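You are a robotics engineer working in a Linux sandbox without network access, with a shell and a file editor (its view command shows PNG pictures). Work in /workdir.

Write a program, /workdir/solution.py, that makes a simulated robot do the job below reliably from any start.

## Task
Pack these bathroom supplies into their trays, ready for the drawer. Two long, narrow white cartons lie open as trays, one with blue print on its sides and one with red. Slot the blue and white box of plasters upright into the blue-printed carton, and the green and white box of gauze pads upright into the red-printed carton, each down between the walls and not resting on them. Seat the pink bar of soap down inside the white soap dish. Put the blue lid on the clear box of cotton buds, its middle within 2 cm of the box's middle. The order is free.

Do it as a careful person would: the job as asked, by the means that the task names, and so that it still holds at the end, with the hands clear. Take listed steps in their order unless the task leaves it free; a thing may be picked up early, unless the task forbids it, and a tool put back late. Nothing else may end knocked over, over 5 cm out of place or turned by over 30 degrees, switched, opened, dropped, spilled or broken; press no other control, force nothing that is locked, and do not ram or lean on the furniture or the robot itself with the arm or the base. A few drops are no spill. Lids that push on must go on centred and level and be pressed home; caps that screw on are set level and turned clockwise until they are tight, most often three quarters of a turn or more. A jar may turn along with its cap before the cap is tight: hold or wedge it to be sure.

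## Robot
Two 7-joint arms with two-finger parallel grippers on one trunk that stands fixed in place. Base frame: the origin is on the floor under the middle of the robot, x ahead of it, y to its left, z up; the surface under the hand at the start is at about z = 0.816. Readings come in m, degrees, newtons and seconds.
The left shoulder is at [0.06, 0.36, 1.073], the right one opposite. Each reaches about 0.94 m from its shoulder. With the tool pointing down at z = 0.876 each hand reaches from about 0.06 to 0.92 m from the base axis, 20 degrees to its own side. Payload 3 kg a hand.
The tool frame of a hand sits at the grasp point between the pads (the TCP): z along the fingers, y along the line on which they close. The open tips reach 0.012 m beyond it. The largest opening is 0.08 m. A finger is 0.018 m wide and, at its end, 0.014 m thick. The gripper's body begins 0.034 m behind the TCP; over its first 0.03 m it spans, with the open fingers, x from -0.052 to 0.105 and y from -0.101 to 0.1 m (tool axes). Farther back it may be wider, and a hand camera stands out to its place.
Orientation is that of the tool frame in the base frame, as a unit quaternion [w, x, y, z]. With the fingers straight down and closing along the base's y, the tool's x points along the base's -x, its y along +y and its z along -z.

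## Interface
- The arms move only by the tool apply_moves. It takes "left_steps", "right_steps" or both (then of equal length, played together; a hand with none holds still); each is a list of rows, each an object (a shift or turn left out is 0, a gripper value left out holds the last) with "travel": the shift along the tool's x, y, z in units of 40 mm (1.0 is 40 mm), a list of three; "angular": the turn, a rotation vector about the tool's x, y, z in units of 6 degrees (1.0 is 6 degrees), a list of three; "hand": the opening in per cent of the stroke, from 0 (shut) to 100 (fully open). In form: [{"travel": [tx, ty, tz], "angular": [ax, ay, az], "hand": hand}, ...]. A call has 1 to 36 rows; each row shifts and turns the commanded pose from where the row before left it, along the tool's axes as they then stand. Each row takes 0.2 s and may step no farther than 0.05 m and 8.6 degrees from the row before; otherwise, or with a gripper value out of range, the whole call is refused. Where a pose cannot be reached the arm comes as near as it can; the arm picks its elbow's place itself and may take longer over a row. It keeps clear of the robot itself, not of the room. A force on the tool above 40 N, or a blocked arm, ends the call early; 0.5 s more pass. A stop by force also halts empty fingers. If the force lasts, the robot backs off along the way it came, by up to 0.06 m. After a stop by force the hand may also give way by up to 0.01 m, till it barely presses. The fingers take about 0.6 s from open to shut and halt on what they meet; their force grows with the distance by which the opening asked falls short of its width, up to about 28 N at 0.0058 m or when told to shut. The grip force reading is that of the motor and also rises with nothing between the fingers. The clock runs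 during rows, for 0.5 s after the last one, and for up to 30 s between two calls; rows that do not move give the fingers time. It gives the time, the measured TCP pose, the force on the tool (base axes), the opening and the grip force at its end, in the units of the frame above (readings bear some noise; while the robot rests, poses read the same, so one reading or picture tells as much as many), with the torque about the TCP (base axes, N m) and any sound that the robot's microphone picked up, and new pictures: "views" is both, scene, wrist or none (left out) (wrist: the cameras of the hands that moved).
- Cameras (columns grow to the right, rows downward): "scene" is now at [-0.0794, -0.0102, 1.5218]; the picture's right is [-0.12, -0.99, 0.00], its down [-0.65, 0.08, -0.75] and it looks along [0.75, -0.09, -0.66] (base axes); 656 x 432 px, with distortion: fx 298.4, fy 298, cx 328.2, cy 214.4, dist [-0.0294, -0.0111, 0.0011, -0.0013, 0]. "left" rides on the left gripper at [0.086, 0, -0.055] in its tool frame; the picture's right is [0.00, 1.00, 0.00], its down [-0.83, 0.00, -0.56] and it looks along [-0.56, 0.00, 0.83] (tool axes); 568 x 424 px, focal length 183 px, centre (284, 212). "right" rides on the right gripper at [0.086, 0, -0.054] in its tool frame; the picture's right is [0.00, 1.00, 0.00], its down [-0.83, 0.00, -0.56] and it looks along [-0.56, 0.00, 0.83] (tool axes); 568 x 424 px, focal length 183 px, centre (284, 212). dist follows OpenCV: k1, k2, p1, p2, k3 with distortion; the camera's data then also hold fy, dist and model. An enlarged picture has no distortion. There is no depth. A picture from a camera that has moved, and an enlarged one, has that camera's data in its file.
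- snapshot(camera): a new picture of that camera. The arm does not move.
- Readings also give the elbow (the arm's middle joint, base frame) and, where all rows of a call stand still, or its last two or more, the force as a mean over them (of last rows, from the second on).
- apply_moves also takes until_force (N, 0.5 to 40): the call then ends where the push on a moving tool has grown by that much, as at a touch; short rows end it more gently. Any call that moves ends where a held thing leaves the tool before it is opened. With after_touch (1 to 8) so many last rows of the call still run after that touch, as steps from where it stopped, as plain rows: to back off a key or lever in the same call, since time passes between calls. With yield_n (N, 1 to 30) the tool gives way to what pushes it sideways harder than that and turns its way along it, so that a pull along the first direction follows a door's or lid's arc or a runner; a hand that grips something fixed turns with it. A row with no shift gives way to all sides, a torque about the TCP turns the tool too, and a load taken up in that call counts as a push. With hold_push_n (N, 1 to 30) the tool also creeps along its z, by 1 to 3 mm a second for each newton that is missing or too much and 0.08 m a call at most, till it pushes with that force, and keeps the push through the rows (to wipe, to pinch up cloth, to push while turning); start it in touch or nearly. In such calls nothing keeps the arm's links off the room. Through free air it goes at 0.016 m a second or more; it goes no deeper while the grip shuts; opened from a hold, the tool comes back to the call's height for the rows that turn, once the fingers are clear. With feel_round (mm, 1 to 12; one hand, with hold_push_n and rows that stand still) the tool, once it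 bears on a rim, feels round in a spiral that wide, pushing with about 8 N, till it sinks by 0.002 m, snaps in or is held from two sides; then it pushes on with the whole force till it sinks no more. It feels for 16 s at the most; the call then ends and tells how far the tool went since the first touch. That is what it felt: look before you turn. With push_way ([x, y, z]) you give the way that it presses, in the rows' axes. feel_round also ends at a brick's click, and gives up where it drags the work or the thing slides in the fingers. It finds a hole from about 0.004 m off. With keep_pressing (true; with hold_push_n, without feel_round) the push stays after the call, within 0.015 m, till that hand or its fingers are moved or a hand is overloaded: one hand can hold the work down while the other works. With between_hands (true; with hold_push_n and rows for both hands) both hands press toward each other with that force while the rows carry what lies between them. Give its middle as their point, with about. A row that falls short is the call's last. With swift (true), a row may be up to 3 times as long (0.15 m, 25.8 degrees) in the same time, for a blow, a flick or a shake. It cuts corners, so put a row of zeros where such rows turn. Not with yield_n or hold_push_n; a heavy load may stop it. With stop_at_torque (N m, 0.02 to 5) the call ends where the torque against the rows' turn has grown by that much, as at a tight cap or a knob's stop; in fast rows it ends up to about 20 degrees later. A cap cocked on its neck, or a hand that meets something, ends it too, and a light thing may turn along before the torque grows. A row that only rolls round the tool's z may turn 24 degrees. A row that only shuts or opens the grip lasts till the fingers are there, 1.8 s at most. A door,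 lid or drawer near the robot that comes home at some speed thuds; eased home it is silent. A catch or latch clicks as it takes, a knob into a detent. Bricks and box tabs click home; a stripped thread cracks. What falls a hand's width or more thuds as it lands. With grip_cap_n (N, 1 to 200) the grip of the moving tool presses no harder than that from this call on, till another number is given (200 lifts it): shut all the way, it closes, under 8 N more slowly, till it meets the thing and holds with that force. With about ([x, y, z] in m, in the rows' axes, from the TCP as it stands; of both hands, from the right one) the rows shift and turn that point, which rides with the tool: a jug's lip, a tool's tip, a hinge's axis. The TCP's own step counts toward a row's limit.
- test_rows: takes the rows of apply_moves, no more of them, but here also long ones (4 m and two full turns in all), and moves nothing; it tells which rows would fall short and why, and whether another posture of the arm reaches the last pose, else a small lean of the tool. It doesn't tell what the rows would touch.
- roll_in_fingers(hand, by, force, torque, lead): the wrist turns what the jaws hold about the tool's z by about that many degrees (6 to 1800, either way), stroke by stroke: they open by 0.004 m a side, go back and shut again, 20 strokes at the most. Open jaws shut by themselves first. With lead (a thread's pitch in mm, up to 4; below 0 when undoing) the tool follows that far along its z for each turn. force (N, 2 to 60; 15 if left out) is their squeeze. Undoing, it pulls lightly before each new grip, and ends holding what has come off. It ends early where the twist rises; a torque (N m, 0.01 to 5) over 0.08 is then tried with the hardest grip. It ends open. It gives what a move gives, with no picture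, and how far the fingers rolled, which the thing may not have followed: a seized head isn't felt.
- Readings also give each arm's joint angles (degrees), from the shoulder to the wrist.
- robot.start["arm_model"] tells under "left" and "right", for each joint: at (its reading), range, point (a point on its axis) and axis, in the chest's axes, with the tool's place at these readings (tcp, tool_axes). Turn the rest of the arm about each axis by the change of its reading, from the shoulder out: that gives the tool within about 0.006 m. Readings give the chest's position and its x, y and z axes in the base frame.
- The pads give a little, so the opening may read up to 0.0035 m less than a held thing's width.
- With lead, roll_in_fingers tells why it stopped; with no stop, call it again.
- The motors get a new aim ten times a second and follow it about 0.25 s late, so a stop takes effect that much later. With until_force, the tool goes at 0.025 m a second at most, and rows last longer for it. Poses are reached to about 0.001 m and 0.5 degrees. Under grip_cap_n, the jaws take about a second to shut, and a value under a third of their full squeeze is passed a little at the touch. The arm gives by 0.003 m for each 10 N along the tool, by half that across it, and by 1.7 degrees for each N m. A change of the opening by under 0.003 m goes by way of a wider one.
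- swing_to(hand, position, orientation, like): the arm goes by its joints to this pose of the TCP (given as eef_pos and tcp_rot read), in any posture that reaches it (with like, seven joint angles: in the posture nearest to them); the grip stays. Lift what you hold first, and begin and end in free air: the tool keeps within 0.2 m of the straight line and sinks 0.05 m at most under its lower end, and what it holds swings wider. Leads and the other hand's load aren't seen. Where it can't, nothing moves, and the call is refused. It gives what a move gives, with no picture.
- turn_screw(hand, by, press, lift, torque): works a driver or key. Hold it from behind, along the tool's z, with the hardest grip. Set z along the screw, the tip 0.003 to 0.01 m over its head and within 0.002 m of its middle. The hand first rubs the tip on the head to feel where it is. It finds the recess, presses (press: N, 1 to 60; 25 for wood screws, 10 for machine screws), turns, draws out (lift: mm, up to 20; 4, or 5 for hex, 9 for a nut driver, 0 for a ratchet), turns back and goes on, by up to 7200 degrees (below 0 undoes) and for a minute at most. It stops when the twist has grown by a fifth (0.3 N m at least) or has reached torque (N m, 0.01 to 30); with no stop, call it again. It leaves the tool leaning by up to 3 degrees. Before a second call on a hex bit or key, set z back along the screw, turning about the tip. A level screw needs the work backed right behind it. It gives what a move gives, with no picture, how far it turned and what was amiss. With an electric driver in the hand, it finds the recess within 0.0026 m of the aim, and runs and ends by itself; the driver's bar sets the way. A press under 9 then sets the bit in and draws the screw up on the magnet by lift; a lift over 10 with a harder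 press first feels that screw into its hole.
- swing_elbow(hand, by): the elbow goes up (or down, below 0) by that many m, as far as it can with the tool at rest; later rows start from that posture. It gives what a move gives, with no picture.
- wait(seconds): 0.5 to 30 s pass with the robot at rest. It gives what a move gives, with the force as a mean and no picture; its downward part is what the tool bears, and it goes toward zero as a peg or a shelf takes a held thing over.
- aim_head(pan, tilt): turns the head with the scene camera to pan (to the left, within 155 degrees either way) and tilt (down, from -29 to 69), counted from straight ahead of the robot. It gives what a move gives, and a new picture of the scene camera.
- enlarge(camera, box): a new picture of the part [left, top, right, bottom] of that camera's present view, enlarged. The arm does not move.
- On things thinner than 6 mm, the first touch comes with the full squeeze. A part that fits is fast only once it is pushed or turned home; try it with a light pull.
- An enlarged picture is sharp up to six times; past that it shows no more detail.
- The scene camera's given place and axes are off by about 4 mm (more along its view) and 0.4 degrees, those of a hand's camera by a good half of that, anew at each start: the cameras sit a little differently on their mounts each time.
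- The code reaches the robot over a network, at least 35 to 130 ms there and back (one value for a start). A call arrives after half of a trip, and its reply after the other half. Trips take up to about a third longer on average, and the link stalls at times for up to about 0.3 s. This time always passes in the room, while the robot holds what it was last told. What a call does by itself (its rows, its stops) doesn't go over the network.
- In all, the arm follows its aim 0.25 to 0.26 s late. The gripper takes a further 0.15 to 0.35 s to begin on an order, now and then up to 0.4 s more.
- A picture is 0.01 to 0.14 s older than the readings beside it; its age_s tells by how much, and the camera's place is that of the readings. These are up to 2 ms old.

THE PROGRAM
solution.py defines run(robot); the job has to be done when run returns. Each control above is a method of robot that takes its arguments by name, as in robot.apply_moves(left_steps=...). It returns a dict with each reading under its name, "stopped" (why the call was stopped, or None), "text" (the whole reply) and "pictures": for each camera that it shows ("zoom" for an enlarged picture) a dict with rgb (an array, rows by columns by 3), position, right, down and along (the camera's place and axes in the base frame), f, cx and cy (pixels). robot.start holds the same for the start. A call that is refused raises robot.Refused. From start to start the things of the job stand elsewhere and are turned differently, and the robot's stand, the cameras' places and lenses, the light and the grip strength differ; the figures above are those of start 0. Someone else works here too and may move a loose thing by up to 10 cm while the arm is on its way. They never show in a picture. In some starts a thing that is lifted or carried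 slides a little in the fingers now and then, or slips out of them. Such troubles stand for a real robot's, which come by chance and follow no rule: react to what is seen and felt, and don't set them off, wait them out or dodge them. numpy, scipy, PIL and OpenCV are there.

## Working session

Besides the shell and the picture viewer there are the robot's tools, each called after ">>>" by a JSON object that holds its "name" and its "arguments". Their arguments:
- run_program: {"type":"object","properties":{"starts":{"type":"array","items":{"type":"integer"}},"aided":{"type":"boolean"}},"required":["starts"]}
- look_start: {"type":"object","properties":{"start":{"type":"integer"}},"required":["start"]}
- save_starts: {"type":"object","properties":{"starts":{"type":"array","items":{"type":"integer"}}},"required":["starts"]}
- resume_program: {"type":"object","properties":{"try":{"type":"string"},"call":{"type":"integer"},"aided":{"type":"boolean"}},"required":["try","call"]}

Start 0 reads:
time: 0.0
left_eef_pos: [0.526, 0.2469, 1.1074]
left_tcp_rot: [0.0, 0.0, 1.0, 0.0]
left_force: [0.8, -0.3, -0.3]
left_torque: [0.0, 0.02, -0.02]
left_grip_width: 0.0798
left_finger_force: 0.0
left_joint angles: [7.8, -13.3, 5.4, 127.9, 1.4, 65.4, 12.5]
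left_elbow: [0.0675, 0.3527, 1.3986]
right_eef_pos: [0.6028, -0.3184, 1.1301]
right_tcp_rot: [0.0, 0.0, 1.0, 0.0]
right_force: [0.3, -0.7, 0.4]
right_torque: [0.03, 0.0, -0.03]
right_grip_width: 0.08
right_finger_force: 0.0
right_joint angles: [3.9, -2.7, 0.5, 113.0, 0.0, 69.8, 4.4]
right_elbow: [0.1245, -0.3547, 1.3916]
chest position: [0.0002, 0.0001, 1.0731]
chest axes: [[1.0, -0.0002, 0.0], [0.0002, 1.0, 0.0], [0.0, 0.0, 1.0]]
head pan, tilt: [-6.9, 41.1]
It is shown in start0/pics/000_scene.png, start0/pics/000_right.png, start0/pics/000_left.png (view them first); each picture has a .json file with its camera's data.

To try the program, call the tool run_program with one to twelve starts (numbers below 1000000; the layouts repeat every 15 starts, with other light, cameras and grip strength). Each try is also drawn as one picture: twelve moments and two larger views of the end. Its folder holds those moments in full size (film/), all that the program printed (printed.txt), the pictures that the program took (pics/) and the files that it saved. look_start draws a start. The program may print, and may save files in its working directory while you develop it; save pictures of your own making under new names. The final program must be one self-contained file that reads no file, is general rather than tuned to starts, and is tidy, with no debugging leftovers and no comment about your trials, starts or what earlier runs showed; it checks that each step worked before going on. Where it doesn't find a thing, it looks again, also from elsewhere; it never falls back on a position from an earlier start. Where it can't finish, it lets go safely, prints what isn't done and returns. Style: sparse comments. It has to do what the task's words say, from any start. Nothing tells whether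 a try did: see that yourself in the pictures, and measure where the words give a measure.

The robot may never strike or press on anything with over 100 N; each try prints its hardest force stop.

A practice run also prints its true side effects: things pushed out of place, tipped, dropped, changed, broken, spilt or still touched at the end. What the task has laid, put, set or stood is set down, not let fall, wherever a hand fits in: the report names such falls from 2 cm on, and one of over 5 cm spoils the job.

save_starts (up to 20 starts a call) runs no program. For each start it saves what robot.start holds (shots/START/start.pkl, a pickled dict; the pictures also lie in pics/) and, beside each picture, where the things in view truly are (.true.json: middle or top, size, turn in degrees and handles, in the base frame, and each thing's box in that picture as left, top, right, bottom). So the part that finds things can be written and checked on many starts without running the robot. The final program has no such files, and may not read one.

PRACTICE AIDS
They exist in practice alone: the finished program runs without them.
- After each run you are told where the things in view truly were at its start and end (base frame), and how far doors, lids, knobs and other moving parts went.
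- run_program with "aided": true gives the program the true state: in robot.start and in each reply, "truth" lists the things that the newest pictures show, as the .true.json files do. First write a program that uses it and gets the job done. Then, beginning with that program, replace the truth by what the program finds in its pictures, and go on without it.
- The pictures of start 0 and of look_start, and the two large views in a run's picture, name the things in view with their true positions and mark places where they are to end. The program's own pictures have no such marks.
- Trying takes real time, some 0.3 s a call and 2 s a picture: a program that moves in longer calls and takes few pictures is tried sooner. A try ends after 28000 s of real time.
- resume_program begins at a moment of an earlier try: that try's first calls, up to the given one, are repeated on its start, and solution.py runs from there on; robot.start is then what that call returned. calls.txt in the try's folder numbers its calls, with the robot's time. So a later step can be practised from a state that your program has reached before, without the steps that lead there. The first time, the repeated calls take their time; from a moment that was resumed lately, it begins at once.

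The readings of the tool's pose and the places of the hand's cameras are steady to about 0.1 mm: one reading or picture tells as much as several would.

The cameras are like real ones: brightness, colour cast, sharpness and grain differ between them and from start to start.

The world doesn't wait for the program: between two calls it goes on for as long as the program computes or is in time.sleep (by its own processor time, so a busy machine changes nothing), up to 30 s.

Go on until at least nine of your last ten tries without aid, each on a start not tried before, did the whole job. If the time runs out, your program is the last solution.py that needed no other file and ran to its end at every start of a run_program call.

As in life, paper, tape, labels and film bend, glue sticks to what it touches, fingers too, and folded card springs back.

```bash
cd /workdir; ls -laR . | head -50; cat start0/pics/*.json; nproc; free -g; python3 -c "import cv2, scipy, numpy; print(cv2.__version__, scipy.__version__, numpy.__version__)"; python3 --version
```

```text
.:
total 16
drwxr-xr-x  4 agent agent 4096 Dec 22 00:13 .
drwxr-xr-x 22 root  root  4096 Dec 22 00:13 ..
drwxr-xr-x  2 agent agent 4096 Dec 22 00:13 pics
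drwxr-xr-x  3 agent agent 4096 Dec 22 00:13 start0

./pics:
total 8
drwxr-xr-x 2 agent agent 4096 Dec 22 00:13 .
drwxr-xr-x 4 agent agent 4096 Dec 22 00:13 ..

./start0:
total 12
drwxr-xr-x 3 agent agent 4096 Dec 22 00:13 .
drwxr-xr-x 4 agent agent 4096 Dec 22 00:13 ..
drwxr-xr-x 2 agent agent 4096 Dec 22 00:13 pics

./start0/pics:
total 984
drwxr-xr-x 2 agent agent   4096 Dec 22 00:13 .
drwxr-xr-x 3 agent agent   4096 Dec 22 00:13 ..
-rw-r--r-- 1 agent agent    197 Jan  1  1970 000_left.json
-rw-r--r-- 1 agent agent 306619 Jan  1  1970 000_left.png
-rw-r--r-- 1 agent agent    197 Jan  1  1970 000_right.json
-rw-r--r-- 1 agent agent 287063 Jan  1  1970 000_right.png
-rw-r--r-- 1 agent agent    279 Jan  1  1970 000_scene.json
-rw-r--r-- 1 agent agent 385848 Jan  1  1970 000_scene.png
{"position": [0.4398, 0.2467, 1.1625], "right": [0.0014, 1.0, -0.0011], "down": [0.8268, -0.0006, 0.5626], "along": [0.5626, -0.0017, -0.8268], "f": 183.2, "cx": 284.0, "cy": 212.0, "age_s": 0.048}{"position": [0.5172, -0.3197, 1.1843], "right": [0.0014, 1.0, -0.001], "down": [0.8268, -0.0006, 0.5626], "along": [0.5626, -0.0016, -0.8268], "f": 183.2, "cx": 284.0, "cy": 212.0, "age_s": 0.045}{"position": [-0.0794, -0.0102, 1.5218], "right": [-0.1207, -0.9927, 0.0], "down": [-0.6532, 0.0794, -0.753], "along": [0.7475, -0.0909, -0.658], "f": 298.4, "cx": 328.2, "cy": 214.4, "fy": 298.0, "dist": [-0.0294, -0.0111, 0.0011, -0.0013, 0], "model": "radial", "age_s": 0.039}2
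               total        used        free      shared  buff/cache   available
Mem:               3           0           3           0           0           3
Swap:              0           0           0
4.12.0 1.16.1 2.3.5
Python 3.13.15
```

View /workdir/start0/pics/000_scene.png

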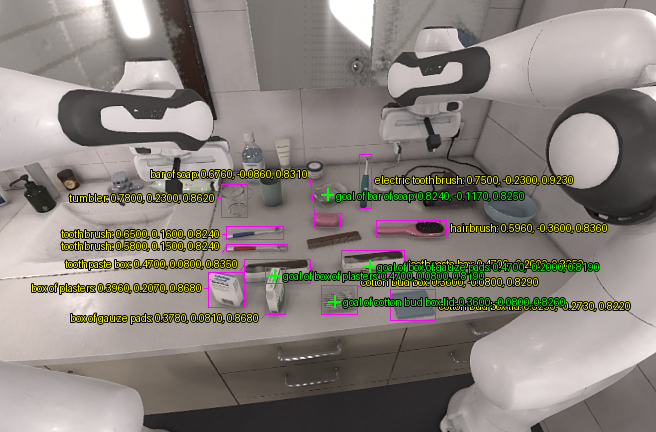

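View /workdir/start0/pics/000_left.png

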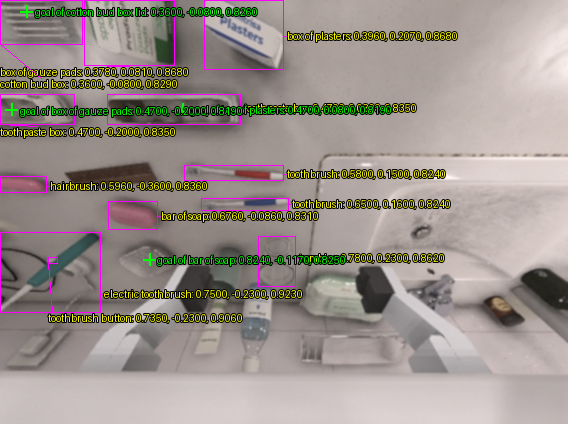

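View /workdir/start0/pics/000_right.png

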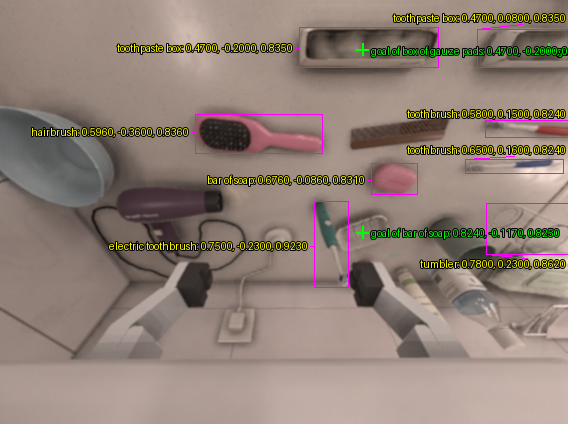

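>>> {"name": "save_starts", "arguments": {"starts": [0,1,2,3,4,5,6,7,8,9,10,11,12,13,14]}}

```text
shots/0: start.pkl, pics/000_scene.true.json, pics/000_right.true.json, pics/000_left.true.json
shots/1: start.pkl, pics/000_scene.true.json, pics/000_right.true.json, pics/000_left.true.json
shots/2: start.pkl, pics/000_scene.true.json, pics/000_right.true.json, pics/000_left.true.json
shots/3: start.pkl, pics/000_scene.true.json, pics/000_right.true.json, pics/000_left.true.json
shots/4: start.pkl, pics/000_scene.true.json, pics/000_right.true.json, pics/000_left.true.json
shots/5: start.pkl, pics/000_scene.true.json, pics/000_right.true.json, pics/000_left.true.json
shots/6: start.pkl, pics/000_scene.true.json, pics/000_right.true.json, pics/000_left.true.json
shots/7: start.pkl, pics/000_scene.true.json, pics/000_right.true.json, pics/000_left.true.json
shots/8: start.pkl, pics/000_scene.true.json, pics/000_right.true.json, pics/000_left.true.json
shots/9: start.pkl, pics/000_scene.true.json, pics/000_right.true.json, pics/000_left.true.json
shots/10: start.pkl, pics/000_scene.true.json, pics/000_right.true.json, pics/000_left.true.json
shots/11: start.pkl, pics/000_scene.true.json, pics/000_right.true.json, pics/000_left.true.json
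shots/12: start.pkl, pics/000_scene.true.json, pics/000_right.true.json, pics/000_left.true.json
shots/13: start.pkl, pics/000_scene.true.json, pics/000_right.true.json, pics/000_left.true.json
shots/14: start.pkl, pics/000_scene.true.json, pics/000_right.true.json, pics/000_left.true.json
```

```bash
cd /workdir; ls -R shots/0; cat shots/0/pics/000_scene.true.json; echo; python3 -c "
import pickle
s=pickle.load(open('shots/0/start.pkl','rb'))
for k,v in s.items():
    if k=='pictures':
        for c,p in v.items(): print(c,{a:(b if a!='rgb' else b.shape) for a,b in p.items()})
    else: print(k,':',v)
"
```

```text
shots/0:
pics
start.pkl

shots/0/pics:
000_left.json
000_left.png
000_left.true.json
000_right.json
000_right.png
000_right.true.json
000_scene.json
000_scene.png
000_scene.true.json
{"time_s": 0.0, "things": [{"name": "box of plasters", "centre": [0.396, 0.207, 0.868], "size": [0.072, 0.026, 0.105], "yaw": 69.0, "tilt": 0, "foot_top_z": [0.816, 0.921], "box": [208, 272, 244, 307]}, {"name": "toothpaste box", "top": [0.47, 0.08, 0.819], "size": [0.175, 0.032], "yaw": -90.0}, {"name": "box of gauze pads", "centre": [0.378, 0.081, 0.868], "size": [0.072, 0.026, 0.105], "yaw": -14.0, "tilt": 0, "foot_top_z": [0.816, 0.921], "box": [265, 267, 285, 314]}, {"name": "toothpaste box", "top": [0.47, -0.2, 0.819], "size": [0.175, 0.032], "yaw": -90.0}, {"name": "bar of soap", "centre": [0.676, -0.086, 0.831], "size": [0.087, 0.057, 0.03], "yaw": -107.0, "tilt": 0, "foot_top_z": [0.816, 0.846], "box": [314, 213, 340, 227]}, {"name": "soap dish", "top": [0.824, -0.117, 0.826], "size": [0.091, 0.056], "yaw": -63.0}, {"name": "cotton bud box lid", "centre": [0.325, -0.273, 0.822], "size": [0.097, 0.071, 0.012], "yaw": -90.0, "tilt": 0, "foot_top_z": [0.816, 0.828], "box":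 [390, 289, 435, 320]}, {"name": "cotton bud box", "centre": [0.36, -0.08, 0.829], "size": [0.088, 0.062, 0.026], "yaw": -90.0, "tilt": 0, "foot_top_z": [0.816, 0.842], "box": [321, 285, 357, 314]}, {"name": "toothbrush button", "centre": [0.735, -0.23, 0.906], "handles": [[0.733, -0.23, 0.906]], "moves": "slides", "axis": [1.0, 0.0, 0.0], "now": -0.0, "shut_open": [0.0, 0.002]}, {"name": "electric toothbrush", "centre": [0.75, -0.23, 0.923], "size": [0.028, 0.028, 0.215], "yaw": -90.0, "tilt": 0, "foot_top_z": [0.816, 1.031], "box": [359, 154, 371, 208]}, {"name": "toothbrush", "centre": [0.58, 0.15, 0.824], "size": [0.19, 0.015, 0.017], "yaw": -95.0, "tilt": 0, "foot_top_z": [0.816, 0.833], "handles": [[0.583, 0.188, 0.82]], "box": [226, 244, 287, 251]}, {"name": "hairbrush", "centre": [0.596, -0.36, 0.836], "size": [0.234, 0.068, 0.04], "yaw": -96.0, "tilt": 3, "foot_top_z": [0.814, 0.858], "handles": [[0.603, -0.29, 0.825]], "box": [376, 220, 446, 237]}, {"name": "toothbrush", "centre": [0.65, 0.16, 0.824], "size": [0.19, 0.015, 0.017], "yaw": -86.0, "tilt": 0, "foot_top_z": [0.816, 0.833], "handles": [[0.647, 0.198, 0.82]], "box": [226, 226, 283, 239]}, {"name": "toothpaste box", "centre": [0.47, 0.08, 0.835], "size": [0.185, 0.042, 0.038], "yaw": -90.0, "tilt": 0, "foot_top_z": [0.816, 0.854], "box": [244, 259, 310, 283]}, {"name": "toothpaste box", "centre": [0.47, -0.2, 0.835], "size": [0.185, 0.042, 0.038], "yaw": -90.0, "tilt": 0, "foot_top_z": [0.816, 0.854], "box": [341, 250, 404, 274]}, {"name": "tumbler", "centre": [0.78, 0.23, 0.862], "size": [0.08, 0.078, 0.092], "yaw": -90.0, "tilt": 0, "foot_top_z": [0.816, 0.908], "box": [221, 184, 247, 217]}]}
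stopped : None
text : time: 0.0
left_eef_pos: [0.526, 0.2469, 1.1074]
left_tcp_rot: [0.0, 0.0, 1.0, 0.0]
left_force: [0.8, -0.3, -0.3]
left_torque: [0.0, 0.02, -0.02]
left_grip_width: 0.0798
left_finger_force: 0.0
left_joint angles: [7.8, -13.3, 5.4, 127.9, 1.4, 65.4, 12.5]
left_elbow: [0.0675, 0.3527, 1.3986]
right_eef_pos: [0.6028, -0.3184, 1.1301]
right_tcp_rot: [0.0, 0.0, 1.0, 0.0]
right_force: [0.3, -0.7, 0.4]
right_torque: [0.03, 0.0, -0.03]
right_grip_width: 0.08
right_finger_force: 0.0
right_joint angles: [3.9, -2.7, 0.5, 113.0, 0.0, 69.8, 4.4]
right_elbow: [0.1245, -0.3547, 1.3916]
chest position: [0.0002, 0.0001, 1.0731]
chest axes: [[1.0, -0.0002, 0.0], [0.0002, 1.0, 0.0], [0.0, 0.0, 1.0]]
head pan, tilt: [-6.9, 41.1]
time : 0.0
left_eef_pos : [0.526, 0.2469, 1.1074]
left_tcp_rot : [0.0, 0.0, 1.0, 0.0]
left_force : [0.8, -0.3, -0.3]
left_torque : [0.0, 0.02, -0.02]
left_grip_width : 0.0798
left_finger_force : 0.0
left_joint angles : [7.8, -13.3, 5.4, 127.9, 1.4, 65.4, 12.5]
left_elbow : [0.0675, 0.3527, 1.3986]
right_eef_pos : [0.6028, -0.3184, 1.1301]
right_tcp_rot : [0.0, 0.0, 1.0, 0.0]
right_force : [0.3, -0.7, 0.4]
right_torque : [0.03, 0.0, -0.03]
right_grip_width : 0.08
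right_finger_force : 0.0
right_joint angles : [3.9, -2.7, 0.5, 113.0, 0.0, 69.8, 4.4]
right_elbow : [0.1245, -0.3547, 1.3916]
chest position : [0.0002, 0.0001, 1.0731]
chest axes : [[1.0, -0.0002, 0.0], [0.0002, 1.0, 0.0], [0.0, 0.0, 1.0]]
head pan, tilt : [-6.9, 41.1]
scene {'position': array([-0.0794, -0.0102,  1.5218]), 'right': array([-0.1207, -0.9927,  0.    ]), 'down': array([-0.6532,  0.0794, -0.753 ]), 'along': array([ 0.7475, -0.0909, -0.658 ]), 'f': 298.4, 'cx': 328.2, 'cy': 214.4, 'fy': 298.0, 'dist': array([-0.0294, -0.0111,  0.0011, -0.0013,  0.    ]), 'model': 'radial', 'age_s': 0.039, 'rgb': (432, 656, 3)}
right {'position': array([ 0.5172, -0.3197,  1.1843]), 'right': array([ 0.0014,  1.    , -0.001 ]), 'down': array([ 8.268e-01, -6.000e-04,  5.626e-01]), 'along': array([ 0.5626, -0.0016, -0.8268]), 'f': 183.2, 'cx': 284.0, 'cy': 212.0, 'age_s': 0.045, 'rgb': (424, 568, 3)}
left {'position': array([0.4398, 0.2467, 1.1625]), 'right': array([ 0.0014,  1.    , -0.0011]), 'down': array([ 8.268e-01, -6.000e-04,  5.626e-01]), 'along': array([ 0.5626, -0.0017, -0.8268]), 'f': 183.2, 'cx': 284.0, 'cy': 212.0, 'age_s': 0.048, 'rgb': (424, 568, 3)}
arm_model : {'left': {'at': [7.8, -13.33, 5.43, 127.87, 1.38, 65.4, 12.5], 'range': [[-164.0, 164.0], [-99.0, 99.0], [-164.0, 164.0], [6.0, 174.0], [-164.0, 164.0], [-33.0, 179.0], [-209.0, 119.0]], 'point': [[0.06, 0.36, 0.0], [0.06, 0.36, 0.0], [-0.0122, 0.3699, 0.3075], [0.066, 0.3513, 0.3264], [0.4399, 0.2663, 0.2416], [0.4399, 0.2663, 0.2416], [0.5258, 0.2472, 0.1346]], 'axis': [[0.0, 0.0, -1.0], [0.1358, 0.9907, 0.0], [0.2284, -0.0313, -0.9731], [0.2264, 0.9738, 0.0218], [-0.8877, 0.197, 0.4162], [0.2167, 0.9762, 0.0], [-0.0001, 0.0, 1.0]], 'slides': [False, False, False, False, False, False, False], 'tcp': [0.5258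, 0.2472, 0.0346], 'tool_axes': [[-1.0, 0.0003, -0.0001], [0.0003, 1.0, 0.0], [0.0001, 0.0, -1.0]]}, 'right': {'at': [3.92, -2.73, 0.45, 112.96, 0.02, 69.76, 4.38], 'range': [[-164.0, 164.0], [-99.0, 99.0], [-164.0, 164.0], [6.0, 174.0], [-164.0, 164.0], [-33.0, 179.0], [-209.0, 119.0]], 'point': [[0.06, -0.36, 0.0], [0.06, -0.36, 0.0], [0.045, -0.361, 0.3156], [0.1272, -0.3547, 0.3196], [0.5149, -0.3251, 0.2642], [0.5149, -0.3251, 0.2642], [0.6026, -0.3184, 0.1572]], 'axis': [[0.0, 0.0, 1.0], [-0.0684, 0.9977, 0.0], [-0.0475, -0.0033, 0.9989], [-0.0763, 0.9971, -0.0004], [0.9356, 0.0714, -0.3459], [-0.0762, 0.9971, -0.0001], [0.0001, -0.0001, -1.0]], 'slides': [False, False, False, False, False, False, False], 'tcp': [0.6026, -0.3184, 0.0572], 'tool_axes': [[-1.0, 0.0002, -0.0001], [0.0002, 1.0, -0.0001], [0.0001, -0.0001, -1.0]]}}
```

```bash
cd /workdir; cat > summ.py <<'E'
import json,pickle,sys
for i in range(15):
    t=json.load(open(f'shots/{i}/pics/000_scene.true.json'))['things']
    s=pickle.load(open(f'shots/{i}/start.pkl','rb'))
    print('---',i,s['left_eef_pos'],s['right_eef_pos'],s['head pan, tilt'],s['chest position'], s['pictures']['scene']['position'], s['pictures']['scene']['f'])
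    for o in t:
        if o['name'] in('toothbrush button',): continue
        if o['name']=='toothpaste box' and 'top' in o: continue
        print('   %-22s'%o['name'],o.get('centre',o.get('top')),o.get('size'),o.get('yaw'),o.get('tilt',''))
E
python3 summ.py
```

```text
--- 0 [0.526, 0.2469, 1.1074] [0.6028, -0.3184, 1.1301] [-6.9, 41.1] [0.0002, 0.0001, 1.0731] [-0.0794 -0.0102  1.5218] 298.4
   box of plasters        [0.396, 0.207, 0.868] [0.072, 0.026, 0.105] 69.0 0
   box of gauze pads      [0.378, 0.081, 0.868] [0.072, 0.026, 0.105] -14.0 0
   bar of soap            [0.676, -0.086, 0.831] [0.087, 0.057, 0.03] -107.0 0
   soap dish              [0.824, -0.117, 0.826] [0.091, 0.056] -63.0 
   cotton bud box lid     [0.325, -0.273, 0.822] [0.097, 0.071, 0.012] -90.0 0
   cotton bud box         [0.36, -0.08, 0.829] [0.088, 0.062, 0.026] -90.0 0
   electric toothbrush    [0.75, -0.23, 0.923] [0.028, 0.028, 0.215] -90.0 0
   toothbrush             [0.58, 0.15, 0.824] [0.19, 0.015, 0.017] -95.0 0
   hairbrush              [0.596, -0.36, 0.836] [0.234, 0.068, 0.04] -96.0 3
   toothbrush             [0.65, 0.16, 0.824] [0.19, 0.015, 0.017] -86.0 0
   toothpaste box         [0.47, 0.08, 0.835] [0.185, 0.042, 0.038] -90.0 0
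   toothpaste box         [0.47, -0.2, 0.835] [0.185, 0.042, 0.038] -90.0 0
   tumbler                [0.78, 0.23, 0.862] [0.08, 0.078, 0.092] -90.0 0
--- 1 [0.5163, 0.1549, 1.0668] [0.5553, -0.3954, 1.0673] [-18.6, 40.5] [-0.0001, 0.0, 1.073] [-0.0829 -0.0272  1.5227] 357.2
   box of plasters        [0.423, 0.169, 0.868] [0.072, 0.026, 0.105] 42.0 0
   box of gauze pads      [0.428, -0.017, 0.868] [0.072, 0.026, 0.105] 146.0 0
   bar of soap            [0.754, -0.221, 0.831] [0.087, 0.057, 0.03] 160.0 0
   soap dish              [0.891, -0.189, 0.826] [0.091, 0.056] 4.0 
   cotton bud box lid     [0.408, -0.505, 0.822] [0.097, 0.071, 0.012] -90.0 0
   cotton bud box         [0.431, -0.167, 0.829] [0.088, 0.062, 0.026] -69.0 0
   toothpaste box         [0.52, -0.3, 0.835] [0.185, 0.042, 0.038] -90.0 0
   hairbrush              [0.646, -0.46, 0.836] [0.234, 0.068, 0.04] -96.0 3
   toothbrush             [0.63, 0.05, 0.824] [0.19, 0.015, 0.017] -95.0 0
   toothpaste box         [0.52, -0.02, 0.835] [0.185, 0.042, 0.038] -90.0 0
   electric toothbrush    [0.8, -0.33, 0.923] [0.028, 0.028, 0.215] -90.0 0
   toothbrush             [0.7, 0.06, 0.824] [0.19, 0.015, 0.017] -86.0 0
   comb                   [0.64, -0.2, 0.818] [0.175, 0.04, 0.004] -83.0 0
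--- 2 [0.6245, 0.1286, 1.051] [0.4917, -0.3848, 1.1039] [-21.8, 47.0] [0.0, -0.0, 1.0729] [-0.0892 -0.0299  1.5132] 355.8
   box of plasters        [0.373, 0.126, 0.868] [0.072, 0.026, 0.105] -129.0 0
   box of gauze pads      [0.345, -0.013, 0.868] [0.072, 0.026, 0.105] -160.0 0
   bar of soap            [0.68, -0.24, 0.831] [0.087, 0.057, 0.03] 78.0 0
   soap dish              [0.848, -0.206, 0.826] [0.091, 0.056] 146.0 
   cotton bud box lid     [0.451, -0.461, 0.822] [0.097, 0.071, 0.012] -90.0 0
   cotton bud box         [0.36, -0.18, 0.829] [0.088, 0.062, 0.026] -90.0 0
   toothbrush             [0.65, 0.06, 0.824] [0.19, 0.015, 0.017] -86.0 0
   toothbrush             [0.58, 0.05, 0.824] [0.19, 0.015, 0.017] -95.0 0
   tumbler                [0.78, 0.13, 0.862] [0.08, 0.078, 0.092] -90.0 0
   toothpaste box         [0.47, -0.3, 0.835] [0.185, 0.042, 0.038] -90.0 0
   toothbrush pot         [0.82, 0.0, 0.866] [0.078, 0.076, 0.1] -90.0 0
   hairbrush              [0.596, -0.46, 0.836] [0.234, 0.068, 0.04] -96.0 3
   toothpaste box         [0.462, -0.039, 0.835] [0.185, 0.042, 0.038] 102.0 0
   electric toothbrush    [0.75, -0.33, 0.923] [0.028, 0.028, 0.215] -90.0 0
--- 3 [0.6672, 0.194, 1.0779] [0.4627, -0.2882, 1.1229] [5.2, 37.2] [-0.0, -0.0, 1.0731] [-0.0766  0.0081  1.5278] 305.4
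   box of plasters        [0.43, 0.152, 0.868] [0.072, 0.026, 0.105] -167.0 0
   box of gauze pads      [0.4, 0.05, 0.868] [0.072, 0.026, 0.105] -90.0 0
   bar of soap            [0.729, -0.119, 0.831] [0.087, 0.057, 0.03] 119.0 0
   soap dish              [0.882, -0.078, 0.826] [0.091, 0.056] -103.0 
   cotton bud box lid     [0.539, -0.405, 0.822] [0.097, 0.071, 0.012] -90.0 0
   cotton bud box         [0.399, -0.134, 0.829] [0.088, 0.062, 0.026] 4.0 0
   toothbrush             [0.7, 0.11, 0.824] [0.19, 0.015, 0.017] -86.0 0
   toothbrush             [0.63, 0.1, 0.824] [0.19, 0.015, 0.017] -95.0 0
   tumbler                [0.83, 0.18, 0.862] [0.08, 0.078, 0.092] -90.0 0
   toothpaste box         [0.52, -0.25, 0.835] [0.185, 0.042, 0.038] -90.0 0
   toothbrush pot         [0.87, 0.05, 0.866] [0.078, 0.076, 0.1] -90.0 0
   toothpaste box         [0.52, 0.03, 0.835] [0.185, 0.042, 0.038] -90.0 0
   cotton bud             [0.399, -0.155, 0.822] [0.073, 0.004, 0.005] 4.0 30
   cotton bud             [0.4, -0.149, 0.822] [0.073, 0.004, 0.005] 4.0 30
--- 4 [0.5599, 0.2989, 1.1442] [0.4926, -0.1993, 1.0745] [3.0, 44.3] [0.0, 0.0, 1.073] [-0.0814  0.0043  1.5172] 316.9
   box of plasters        [0.375, 0.229, 0.868] [0.072, 0.026, 0.105] -18.0 0
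   box of gauze pads      [0.35, 0.1, 0.868] [0.072, 0.026, 0.105] -90.0 0
   bar of soap            [0.719, 0.085, 0.831] [0.087, 0.057, 0.03] 80.0 0
   soap dish              [0.827, -0.123, 0.826] [0.091, 0.056] 126.0 
   cotton bud box lid     [0.353, -0.194, 0.822] [0.097, 0.071, 0.012] -90.0 0
   cotton bud box         [0.377, -0.067, 0.829] [0.088, 0.062, 0.026] 45.0 0
   toothpaste box         [0.47, -0.2, 0.835] [0.185, 0.042, 0.038] -90.0 0
   comb                   [0.59, -0.1, 0.818] [0.175, 0.04, 0.004] -83.0 0
   cotton bud             [0.391, -0.083, 0.822] [0.073, 0.004, 0.005] 45.0 30
   cotton bud             [0.388, -0.078, 0.822] [0.073, 0.004, 0.005] 45.0 30
   cotton bud             [0.384, -0.072, 0.822] [0.073, 0.004, 0.005] 45.0 30
   cotton bud             [0.377, -0.07, 0.822] [0.073, 0.004, 0.005] 45.0 30
   cotton bud             [0.374, -0.064, 0.822] [0.073, 0.004, 0.005] 45.0 30
   cotton bud             [0.371, -0.058, 0.822] [0.073, 0.004, 0.005] 45.0 30
--- 5 [0.6308, 0.1539, 1.0854] [0.4747, -0.2824, 1.1542] [-7.2, 41.6] [0.0001, -0.0, 1.073] [-0.0798 -0.0106  1.5211] 334.1
   box of plasters        [0.384, 0.158, 0.868] [0.072, 0.026, 0.105] -155.0 0
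   box of gauze pads      [0.347, 0.066, 0.868] [0.072, 0.026, 0.105] 128.0 0
   bar of soap            [0.697, -0.191, 0.831] [0.087, 0.057, 0.03] -86.0 0
   soap dish              [0.824, -0.159, 0.826] [0.091, 0.056] -172.0 
   cotton bud box lid     [0.464, -0.489, 0.822] [0.097, 0.071, 0.012] -90.0 0
   cotton bud box         [0.35, -0.113, 0.829] [0.088, 0.062, 0.026] -14.0 0
   toothbrush             [0.65, 0.11, 0.824] [0.19, 0.015, 0.017] -86.0 0
   toothbrush             [0.58, 0.1, 0.824] [0.19, 0.015, 0.017] -95.0 0
   tumbler                [0.78, 0.18, 0.862] [0.08, 0.078, 0.092] -90.0 0
   toothbrush pot         [0.82, 0.05, 0.866] [0.078, 0.076, 0.1] -90.0 0
   toothpaste box         [0.47, -0.25, 0.835] [0.185, 0.042, 0.038] -90.0 0
   toothpaste box         [0.47, 0.03, 0.835] [0.185, 0.042, 0.038] -90.0 0
   lid                    [0.97, 0.12, 1.017] [0.038, 0.038, 0.03] -100.0 0
--- 6 [0.5413, 0.2965, 1.1287] [0.5365, -0.1739, 1.0703] [-10.5, 43.1] [0.0, 0.0001, 1.073] [-0.0817 -0.0152  1.5188] 292.1
   box of plasters        [0.393, 0.258, 0.868] [0.072, 0.026, 0.105] -170.0 0
   box of gauze pads      [0.35, 0.15, 0.868] [0.072, 0.026, 0.105] -90.0 0
   bar of soap            [0.708, 0.015, 0.831] [0.087, 0.057, 0.03] 9.0 0
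   soap dish              [0.866, -0.1, 0.826] [0.091, 0.056] 97.0 
   cotton bud box lid     [0.318, -0.231, 0.822] [0.097, 0.071, 0.012] -90.0 0
   cotton bud box         [0.369, -0.046, 0.829] [0.088, 0.062, 0.026] 68.0 0
   toothpaste box         [0.47, -0.15, 0.835] [0.185, 0.042, 0.038] -90.0 0
   electric toothbrush    [0.75, -0.18, 0.923] [0.028, 0.028, 0.215] -90.0 0
   comb                   [0.59, -0.05, 0.818] [0.175, 0.04, 0.004] -83.0 0
   hairbrush              [0.596, -0.31, 0.836] [0.234, 0.068, 0.04] -96.0 3
   cotton bud             [0.388, -0.055, 0.822] [0.073, 0.004, 0.005] 68.0 30
   cotton bud             [0.383, -0.052, 0.822] [0.073, 0.004, 0.005] 68.0 30
   cotton bud             [0.377, -0.048, 0.822] [0.073, 0.004, 0.005] 68.0 30
--- 7 [0.5141, 0.2028, 1.143] [0.5228, -0.2808, 1.1547] [-0.2, 39.4] [0.0, 0.0002, 1.073] [-7.7600e-02 -3.0000e-04  1.5244e+00] 366.2
   box of plasters        [0.434, 0.234, 0.868] [0.072, 0.026, 0.105] 137.0 0
   box of gauze pads      [0.389, 0.083, 0.868] [0.072, 0.026, 0.105] 9.0 0
   bar of soap            [0.725, -0.159, 0.831] [0.087, 0.057, 0.03] -77.0 0
   soap dish              [0.892, -0.126, 0.826] [0.091, 0.056] 66.0 
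   cotton bud box lid     [0.499, -0.397, 0.822] [0.097, 0.071, 0.012] -90.0 0
   cotton bud box         [0.41, -0.08, 0.829] [0.088, 0.062, 0.026] -90.0 0
   toothpaste box         [0.516, 0.091, 0.835] [0.185, 0.042, 0.038] -56.0 0
   toothpaste box         [0.52, -0.2, 0.835] [0.185, 0.042, 0.038] -90.0 0
   toothbrush             [0.63, 0.15, 0.824] [0.19, 0.015, 0.017] -95.0 0
   hairbrush              [0.646, -0.36, 0.836] [0.234, 0.068, 0.04] -96.0 3
   toothbrush             [0.7, 0.16, 0.824] [0.19, 0.015, 0.017] -86.0 0
   electric toothbrush    [0.8, -0.23, 0.923] [0.028, 0.028, 0.215] -90.0 0
   cotton bud             [0.433, -0.08, 0.822] [0.073, 0.004, 0.005] -90.0 30
   comb                   [0.64, -0.1, 0.818] [0.175, 0.04, 0.004] -83.0 0
--- 8 [0.5967, 0.1957, 1.0803] [0.5732, -0.268, 1.1207] [-16.9, 48.6] [0.0, -0.0002, 1.073] [-0.0883 -0.023   1.5111] 319.8
   box of plasters        [0.407, 0.23, 0.868] [0.072, 0.026, 0.105] -79.0 0
   box of gauze pads      [0.373, 0.109, 0.868] [0.072, 0.026, 0.105] -44.0 0
   bar of soap            [0.714, -0.139, 0.831] [0.087, 0.057, 0.03] -25.0 0
   soap dish              [0.844, -0.018, 0.826] [0.091, 0.056] -84.0 
   cotton bud box lid     [0.398, -0.42, 0.822] [0.097, 0.071, 0.012] -90.0 0
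   cotton bud box         [0.36, -0.08, 0.829] [0.088, 0.062, 0.026] -90.0 0
   toothbrush             [0.58, 0.15, 0.824] [0.19, 0.015, 0.017] -95.0 0
   toothbrush             [0.65, 0.16, 0.824] [0.19, 0.015, 0.017] -86.0 0
   electric toothbrush    [0.75, -0.23, 0.923] [0.028, 0.028, 0.215] -90.0 0
   tumbler                [0.78, 0.23, 0.862] [0.08, 0.078, 0.092] -90.0 0
   toothpaste box         [0.475, 0.087, 0.835] [0.185, 0.042, 0.038] 95.0 0
   hairbrush              [0.596, -0.36, 0.836] [0.234, 0.068, 0.04] -96.0 3
   toothpaste box         [0.455, -0.211, 0.835] [0.185, 0.042, 0.038] -75.0 0
--- 9 [0.5378, 0.3142, 1.1339] [0.5825, -0.1207, 1.0859] [12.2, 52.4] [0.0001, 0.0001, 1.0729] [-0.0902  0.0159  1.5059] 340.3
   box of plasters        [0.391, 0.255, 0.868] [0.072, 0.026, 0.105] 157.0 0
   box of gauze pads      [0.372, 0.157, 0.868] [0.072, 0.026, 0.105] -113.0 0
   bar of soap            [0.702, 0.022, 0.831] [0.087, 0.057, 0.03] -171.0 0
   soap dish              [0.86, -0.099, 0.826] [0.091, 0.056] 0.0 
   cotton bud box lid     [0.316, -0.232, 0.822] [0.097, 0.071, 0.012] -90.0 0
   cotton bud box         [0.351, -0.04, 0.829] [0.088, 0.062, 0.026] -88.0 0
   electric toothbrush    [0.75, -0.18, 0.923] [0.028, 0.028, 0.215] -90.0 0
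   comb                   [0.59, -0.05, 0.818] [0.175, 0.04, 0.004] -83.0 0
   toothpaste box         [0.47, -0.15, 0.835] [0.185, 0.042, 0.038] -90.0 0
   toothbrush             [0.58, 0.2, 0.824] [0.19, 0.015, 0.017] -95.0 0
   hairbrush              [0.596, -0.31, 0.836] [0.234, 0.068, 0.04] -96.0 3
   toothbrush             [0.65, 0.21, 0.824] [0.19, 0.015, 0.017] -86.0 0
   cotton bud             [0.374, -0.039, 0.822] [0.073, 0.004, 0.005] -88.0 30
--- 10 [0.6585, 0.1731, 1.128] [0.5228, -0.3996, 1.1496] [-10.1, 52.4] [-0.0001, -0.0002, 1.0731] [-0.0897 -0.0132  1.506 ] 309.4
   box of plasters        [0.324, 0.204, 0.868] [0.072, 0.026, 0.105] 94.0 0
   box of gauze pads      [0.309, 0.064, 0.868] [0.072, 0.026, 0.105] 119.0 0
   bar of soap            [0.646, -0.146, 0.831] [0.087, 0.057, 0.03] -7.0 0
   soap dish              [0.775, -0.265, 0.826] [0.091, 0.056] 87.0 
   cotton bud box lid     [0.318, -0.535, 0.822] [0.097, 0.071, 0.012] -90.0 0
   cotton bud box         [0.31, -0.13, 0.829] [0.088, 0.062, 0.026] -90.0 0
   lid                    [0.92, 0.12, 1.017] [0.038, 0.038, 0.03] -100.0 0
   tumbler                [0.73, 0.18, 0.862] [0.08, 0.078, 0.092] -90.0 0
   toothbrush pot         [0.77, 0.05, 0.866] [0.078, 0.076, 0.1] -90.0 0
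   toothbrush             [0.6, 0.11, 0.824] [0.19, 0.015, 0.017] -86.0 0
   hairbrush              [0.546, -0.41, 0.836] [0.234, 0.068, 0.04] -96.0 3
   electric toothbrush    [0.7, -0.28, 0.923] [0.028, 0.028, 0.215] -90.0 0
   toothbrush             [0.53, 0.1, 0.824] [0.19, 0.015, 0.017] -95.0 0
--- 11 [0.6038, 0.2012, 1.1309] [0.5432, -0.2884, 1.0702] [0.3, 39.7] [0.0, 0.0001, 1.0731] [-7.7800e-02  6.0000e-04  1.5239e+00] 334.8
   box of plasters        [0.398, 0.185, 0.868] [0.072, 0.026, 0.105] -130.0 0
   box of gauze pads      [0.374, 0.064, 0.868] [0.072, 0.026, 0.105] 151.0 0
   bar of soap            [0.689, -0.179, 0.831] [0.087, 0.057, 0.03] -64.0 0
   soap dish              [0.851, -0.144, 0.826] [0.091, 0.056] 69.0 
   cotton bud box lid     [0.326, -0.347, 0.822] [0.097, 0.071, 0.012] -90.0 0
   cotton bud box         [0.38, -0.116, 0.829] [0.088, 0.062, 0.026] -126.0 0
   toothpaste box         [0.47, -0.25, 0.835] [0.185, 0.042, 0.038] -90.0 0
   electric toothbrush    [0.75, -0.28, 0.923] [0.028, 0.028, 0.215] -90.0 0
   hairbrush              [0.596, -0.41, 0.836] [0.234, 0.068, 0.04] -96.0 3
   comb                   [0.59, -0.15, 0.818] [0.175, 0.04, 0.004] -83.0 0
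   toothbrush             [0.65, 0.11, 0.824] [0.19, 0.015, 0.017] -86.0 0
   toothbrush             [0.58, 0.1, 0.824] [0.19, 0.015, 0.017] -95.0 0
   cotton bud             [0.399, -0.13, 0.822] [0.073, 0.004, 0.005] -126.0 30
--- 12 [0.6394, 0.1209, 1.0681] [0.5205, -0.415, 1.0569] [-23.5, 50.4] [0.0, 0.0002, 1.0733] [-0.0929 -0.0308  1.5086] 318.1
   box of plasters        [0.328, 0.178, 0.868] [0.072, 0.026, 0.105] -176.0 0
   box of gauze pads      [0.307, -0.013, 0.868] [0.072, 0.026, 0.105] -60.0 0
   bar of soap            [0.833, -0.114, 0.831] [0.087, 0.057, 0.03] 75.0 0
   soap dish              [0.821, -0.281, 0.826] [0.091, 0.056] 160.0 
   cotton bud box lid     [0.343, -0.486, 0.822] [0.097, 0.071, 0.012] -90.0 0
   cotton bud box         [0.321, -0.161, 0.829] [0.088, 0.062, 0.026] -168.0 0
   tumbler                [0.73, 0.13, 0.862] [0.08, 0.078, 0.092] -90.0 0
   hairbrush              [0.546, -0.46, 0.836] [0.234, 0.068, 0.04] -96.0 3
   toothbrush             [0.6, 0.06, 0.824] [0.19, 0.015, 0.017] -86.0 0
   electric toothbrush    [0.7, -0.33, 0.923] [0.028, 0.028, 0.215] -90.0 0
   toothbrush pot         [0.77, 0.0, 0.866] [0.078, 0.076, 0.1] -90.0 0
   toothbrush             [0.53, 0.05, 0.824] [0.19, 0.015, 0.017] -95.0 0
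   toothpaste box         [0.422, -0.284, 0.835] [0.185, 0.042, 0.038] -97.0 0
--- 13 [0.5621, 0.126, 1.0539] [0.4747, -0.3061, 1.0613] [-24.2, 40.0] [-0.0001, 0.0, 1.073] [-0.0857 -0.0353  1.5235] 302.3
   box of plasters        [0.392, 0.146, 0.868] [0.072, 0.026, 0.105] 100.0 0
   box of gauze pads      [0.35, 0.0, 0.868] [0.072, 0.026, 0.105] -90.0 0
   bar of soap            [0.672, -0.279, 0.831] [0.087, 0.057, 0.03] -78.0 0
   soap dish              [0.842, -0.195, 0.826] [0.091, 0.056] -37.0 
   cotton bud box lid     [0.36, -0.568, 0.822] [0.097, 0.071, 0.012] -90.0 0
   cotton bud box         [0.36, -0.18, 0.829] [0.088, 0.062, 0.026] -90.0 0
   toothpaste box         [0.456, -0.284, 0.835] [0.185, 0.042, 0.038] 107.0 0
   toothbrush             [0.58, 0.05, 0.824] [0.19, 0.015, 0.017] -95.0 0
   toothbrush             [0.65, 0.06, 0.824] [0.19, 0.015, 0.017] -86.0 0
   cotton bud             [0.383, -0.18, 0.822] [0.073, 0.004, 0.005] -90.0 30
   cotton bud             [0.377, -0.179, 0.822] [0.073, 0.004, 0.005] -90.0 30
   cotton bud             [0.371, -0.182, 0.822] [0.073, 0.004, 0.005] -90.0 30
   comb                   [0.59, -0.2, 0.818] [0.175, 0.04, 0.004] -83.0 0
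   cotton bud             [0.364, -0.18, 0.822] [0.073, 0.004, 0.005] -90.0 30
--- 14 [0.5576, 0.1509, 1.157] [0.5682, -0.372, 1.0697] [-29.7, 48.2] [0.0, -0.0002, 1.073] [-0.095  -0.0394  1.5117] 304.3
   box of plasters        [0.455, 0.115, 0.868] [0.072, 0.026, 0.105] -68.0 0
   box of gauze pads      [0.431, -0.014, 0.868] [0.072, 0.026, 0.105] 28.0 0
   bar of soap            [0.728, -0.229, 0.831] [0.087, 0.057, 0.03] 122.0 0
   soap dish              [0.89, -0.142, 0.826] [0.091, 0.056] -148.0 
   cotton bud box lid     [0.444, -0.548, 0.822] [0.097, 0.071, 0.012] -90.0 0
   cotton bud box         [0.425, -0.172, 0.829] [0.088, 0.062, 0.026] 64.0 0
   toothpaste box         [0.52, -0.3, 0.835] [0.185, 0.042, 0.038] -90.0 0
   hairbrush              [0.646, -0.46, 0.836] [0.234, 0.068, 0.04] -96.0 3
   electric toothbrush    [0.8, -0.33, 0.923] [0.028, 0.028, 0.215] -90.0 0
   comb                   [0.64, -0.2, 0.818] [0.175, 0.04, 0.004] -83.0 0
   cotton bud             [0.444, -0.183, 0.822] [0.073, 0.004, 0.005] 64.0 30
   cotton bud             [0.438, -0.179, 0.822] [0.073, 0.004, 0.005] 64.0 30
   cotton bud             [0.433, -0.174, 0.822] [0.073, 0.004, 0.005] 64.0 30
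```

```bash
cd /workdir; mkdir -p view; python3 -c "
import cv2,numpy as np
for g in range(3):
    ims=[cv2.imread(f'shots/{i}/pics/000_scene.png') for i in range(g*6,min(15,g*6+6))]
    while len(ims)<6: ims.append(np.zeros_like(ims[0]))
    cv2.imwrite(f'view/m{g}.png',np.vstack([np.hstack(ims[0:2]),np.hstack(ims[2:4]),np.hstack(ims[4:6])]))
"
```

```text
(no output)
```

View /workdir/view/m0.png

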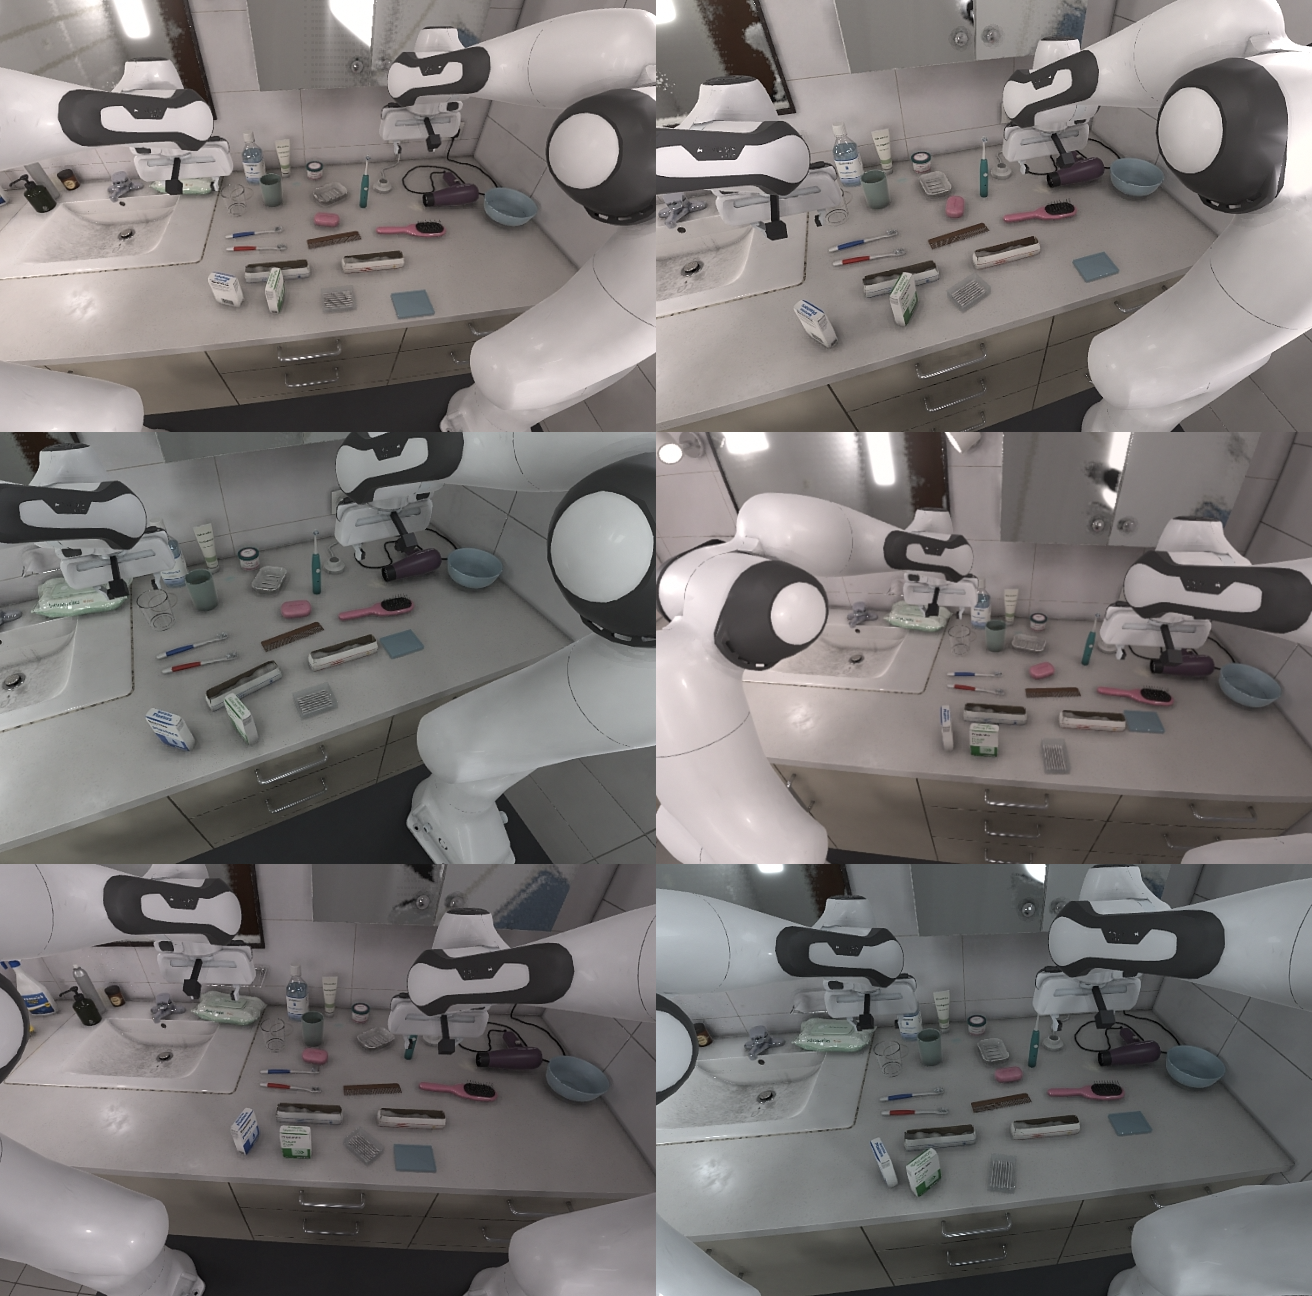

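View /workdir/view/m1.png

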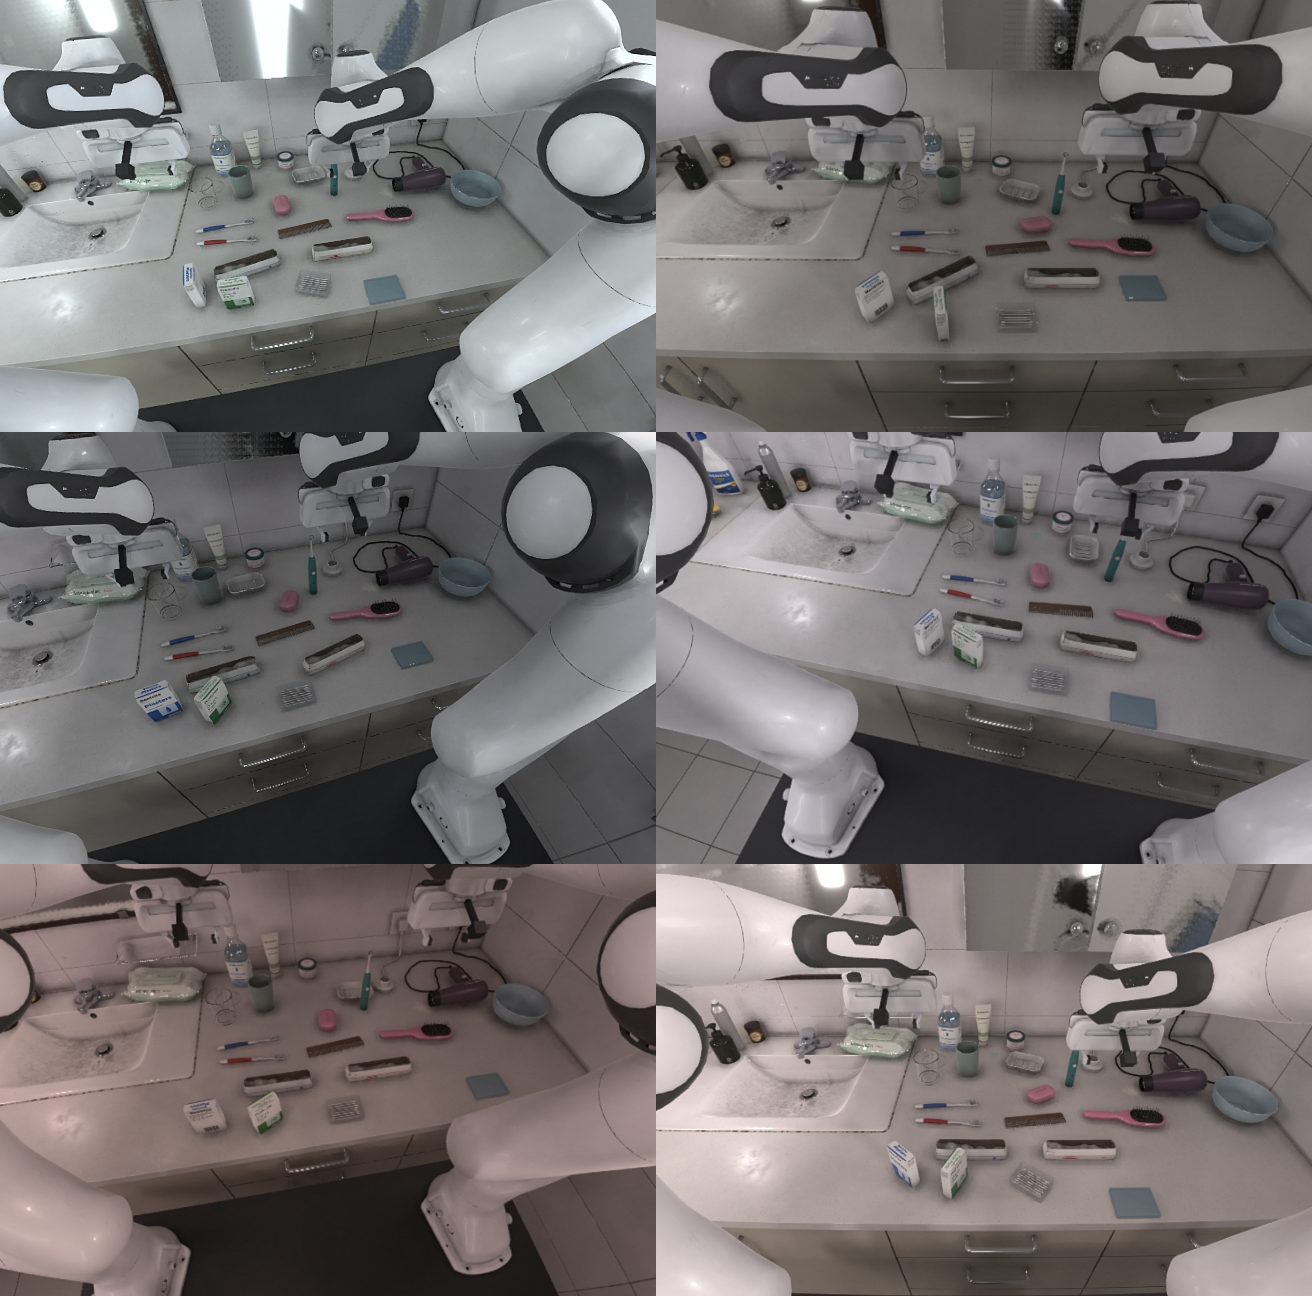

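```bash
cd /workdir; cat > solution.py <<'E'
import numpy as np, cv2, time, os, sys
def run(robot):
    print(os.getcwd(), sys.version)
    print([m for m in dir(robot) if not m.startswith('__')])
    print(robot.start.get('truth'))
    for box in ([190,240,300,320],[300,240,440,330],[290,160,400,235],[230,230,420,330]):
        r=robot.enlarge(camera='scene',box=box)
        print(r['text'])
        print({k:(v if k!='rgb' else v.shape) for k,v in r['pictures']['zoom'].items()})
    r=robot.enlarge(camera='right',box=[280,0,460,100])
    print({k:(v if k!='rgb' else v.shape) for k,v in r['pictures']['zoom'].items()})
    r=robot.enlarge(camera='right',box=[0,0,568,424])
    print({k:(v if k!='rgb' else v.shape) for k,v in r['pictures']['zoom'].items()})
    r=robot.enlarge(camera='scene',box=[0,0,656,432])
    print({k:(v if k!='rgb' else v.shape) for k,v in r['pictures']['zoom'].items()})
    r=robot.test_rows(right_steps=[{'travel':[-7,5,6]}])
    print(r)
    r=robot.aim_head(pan=0,tilt=50)
    print(r['text'])
E
```

```text
(no output)
```

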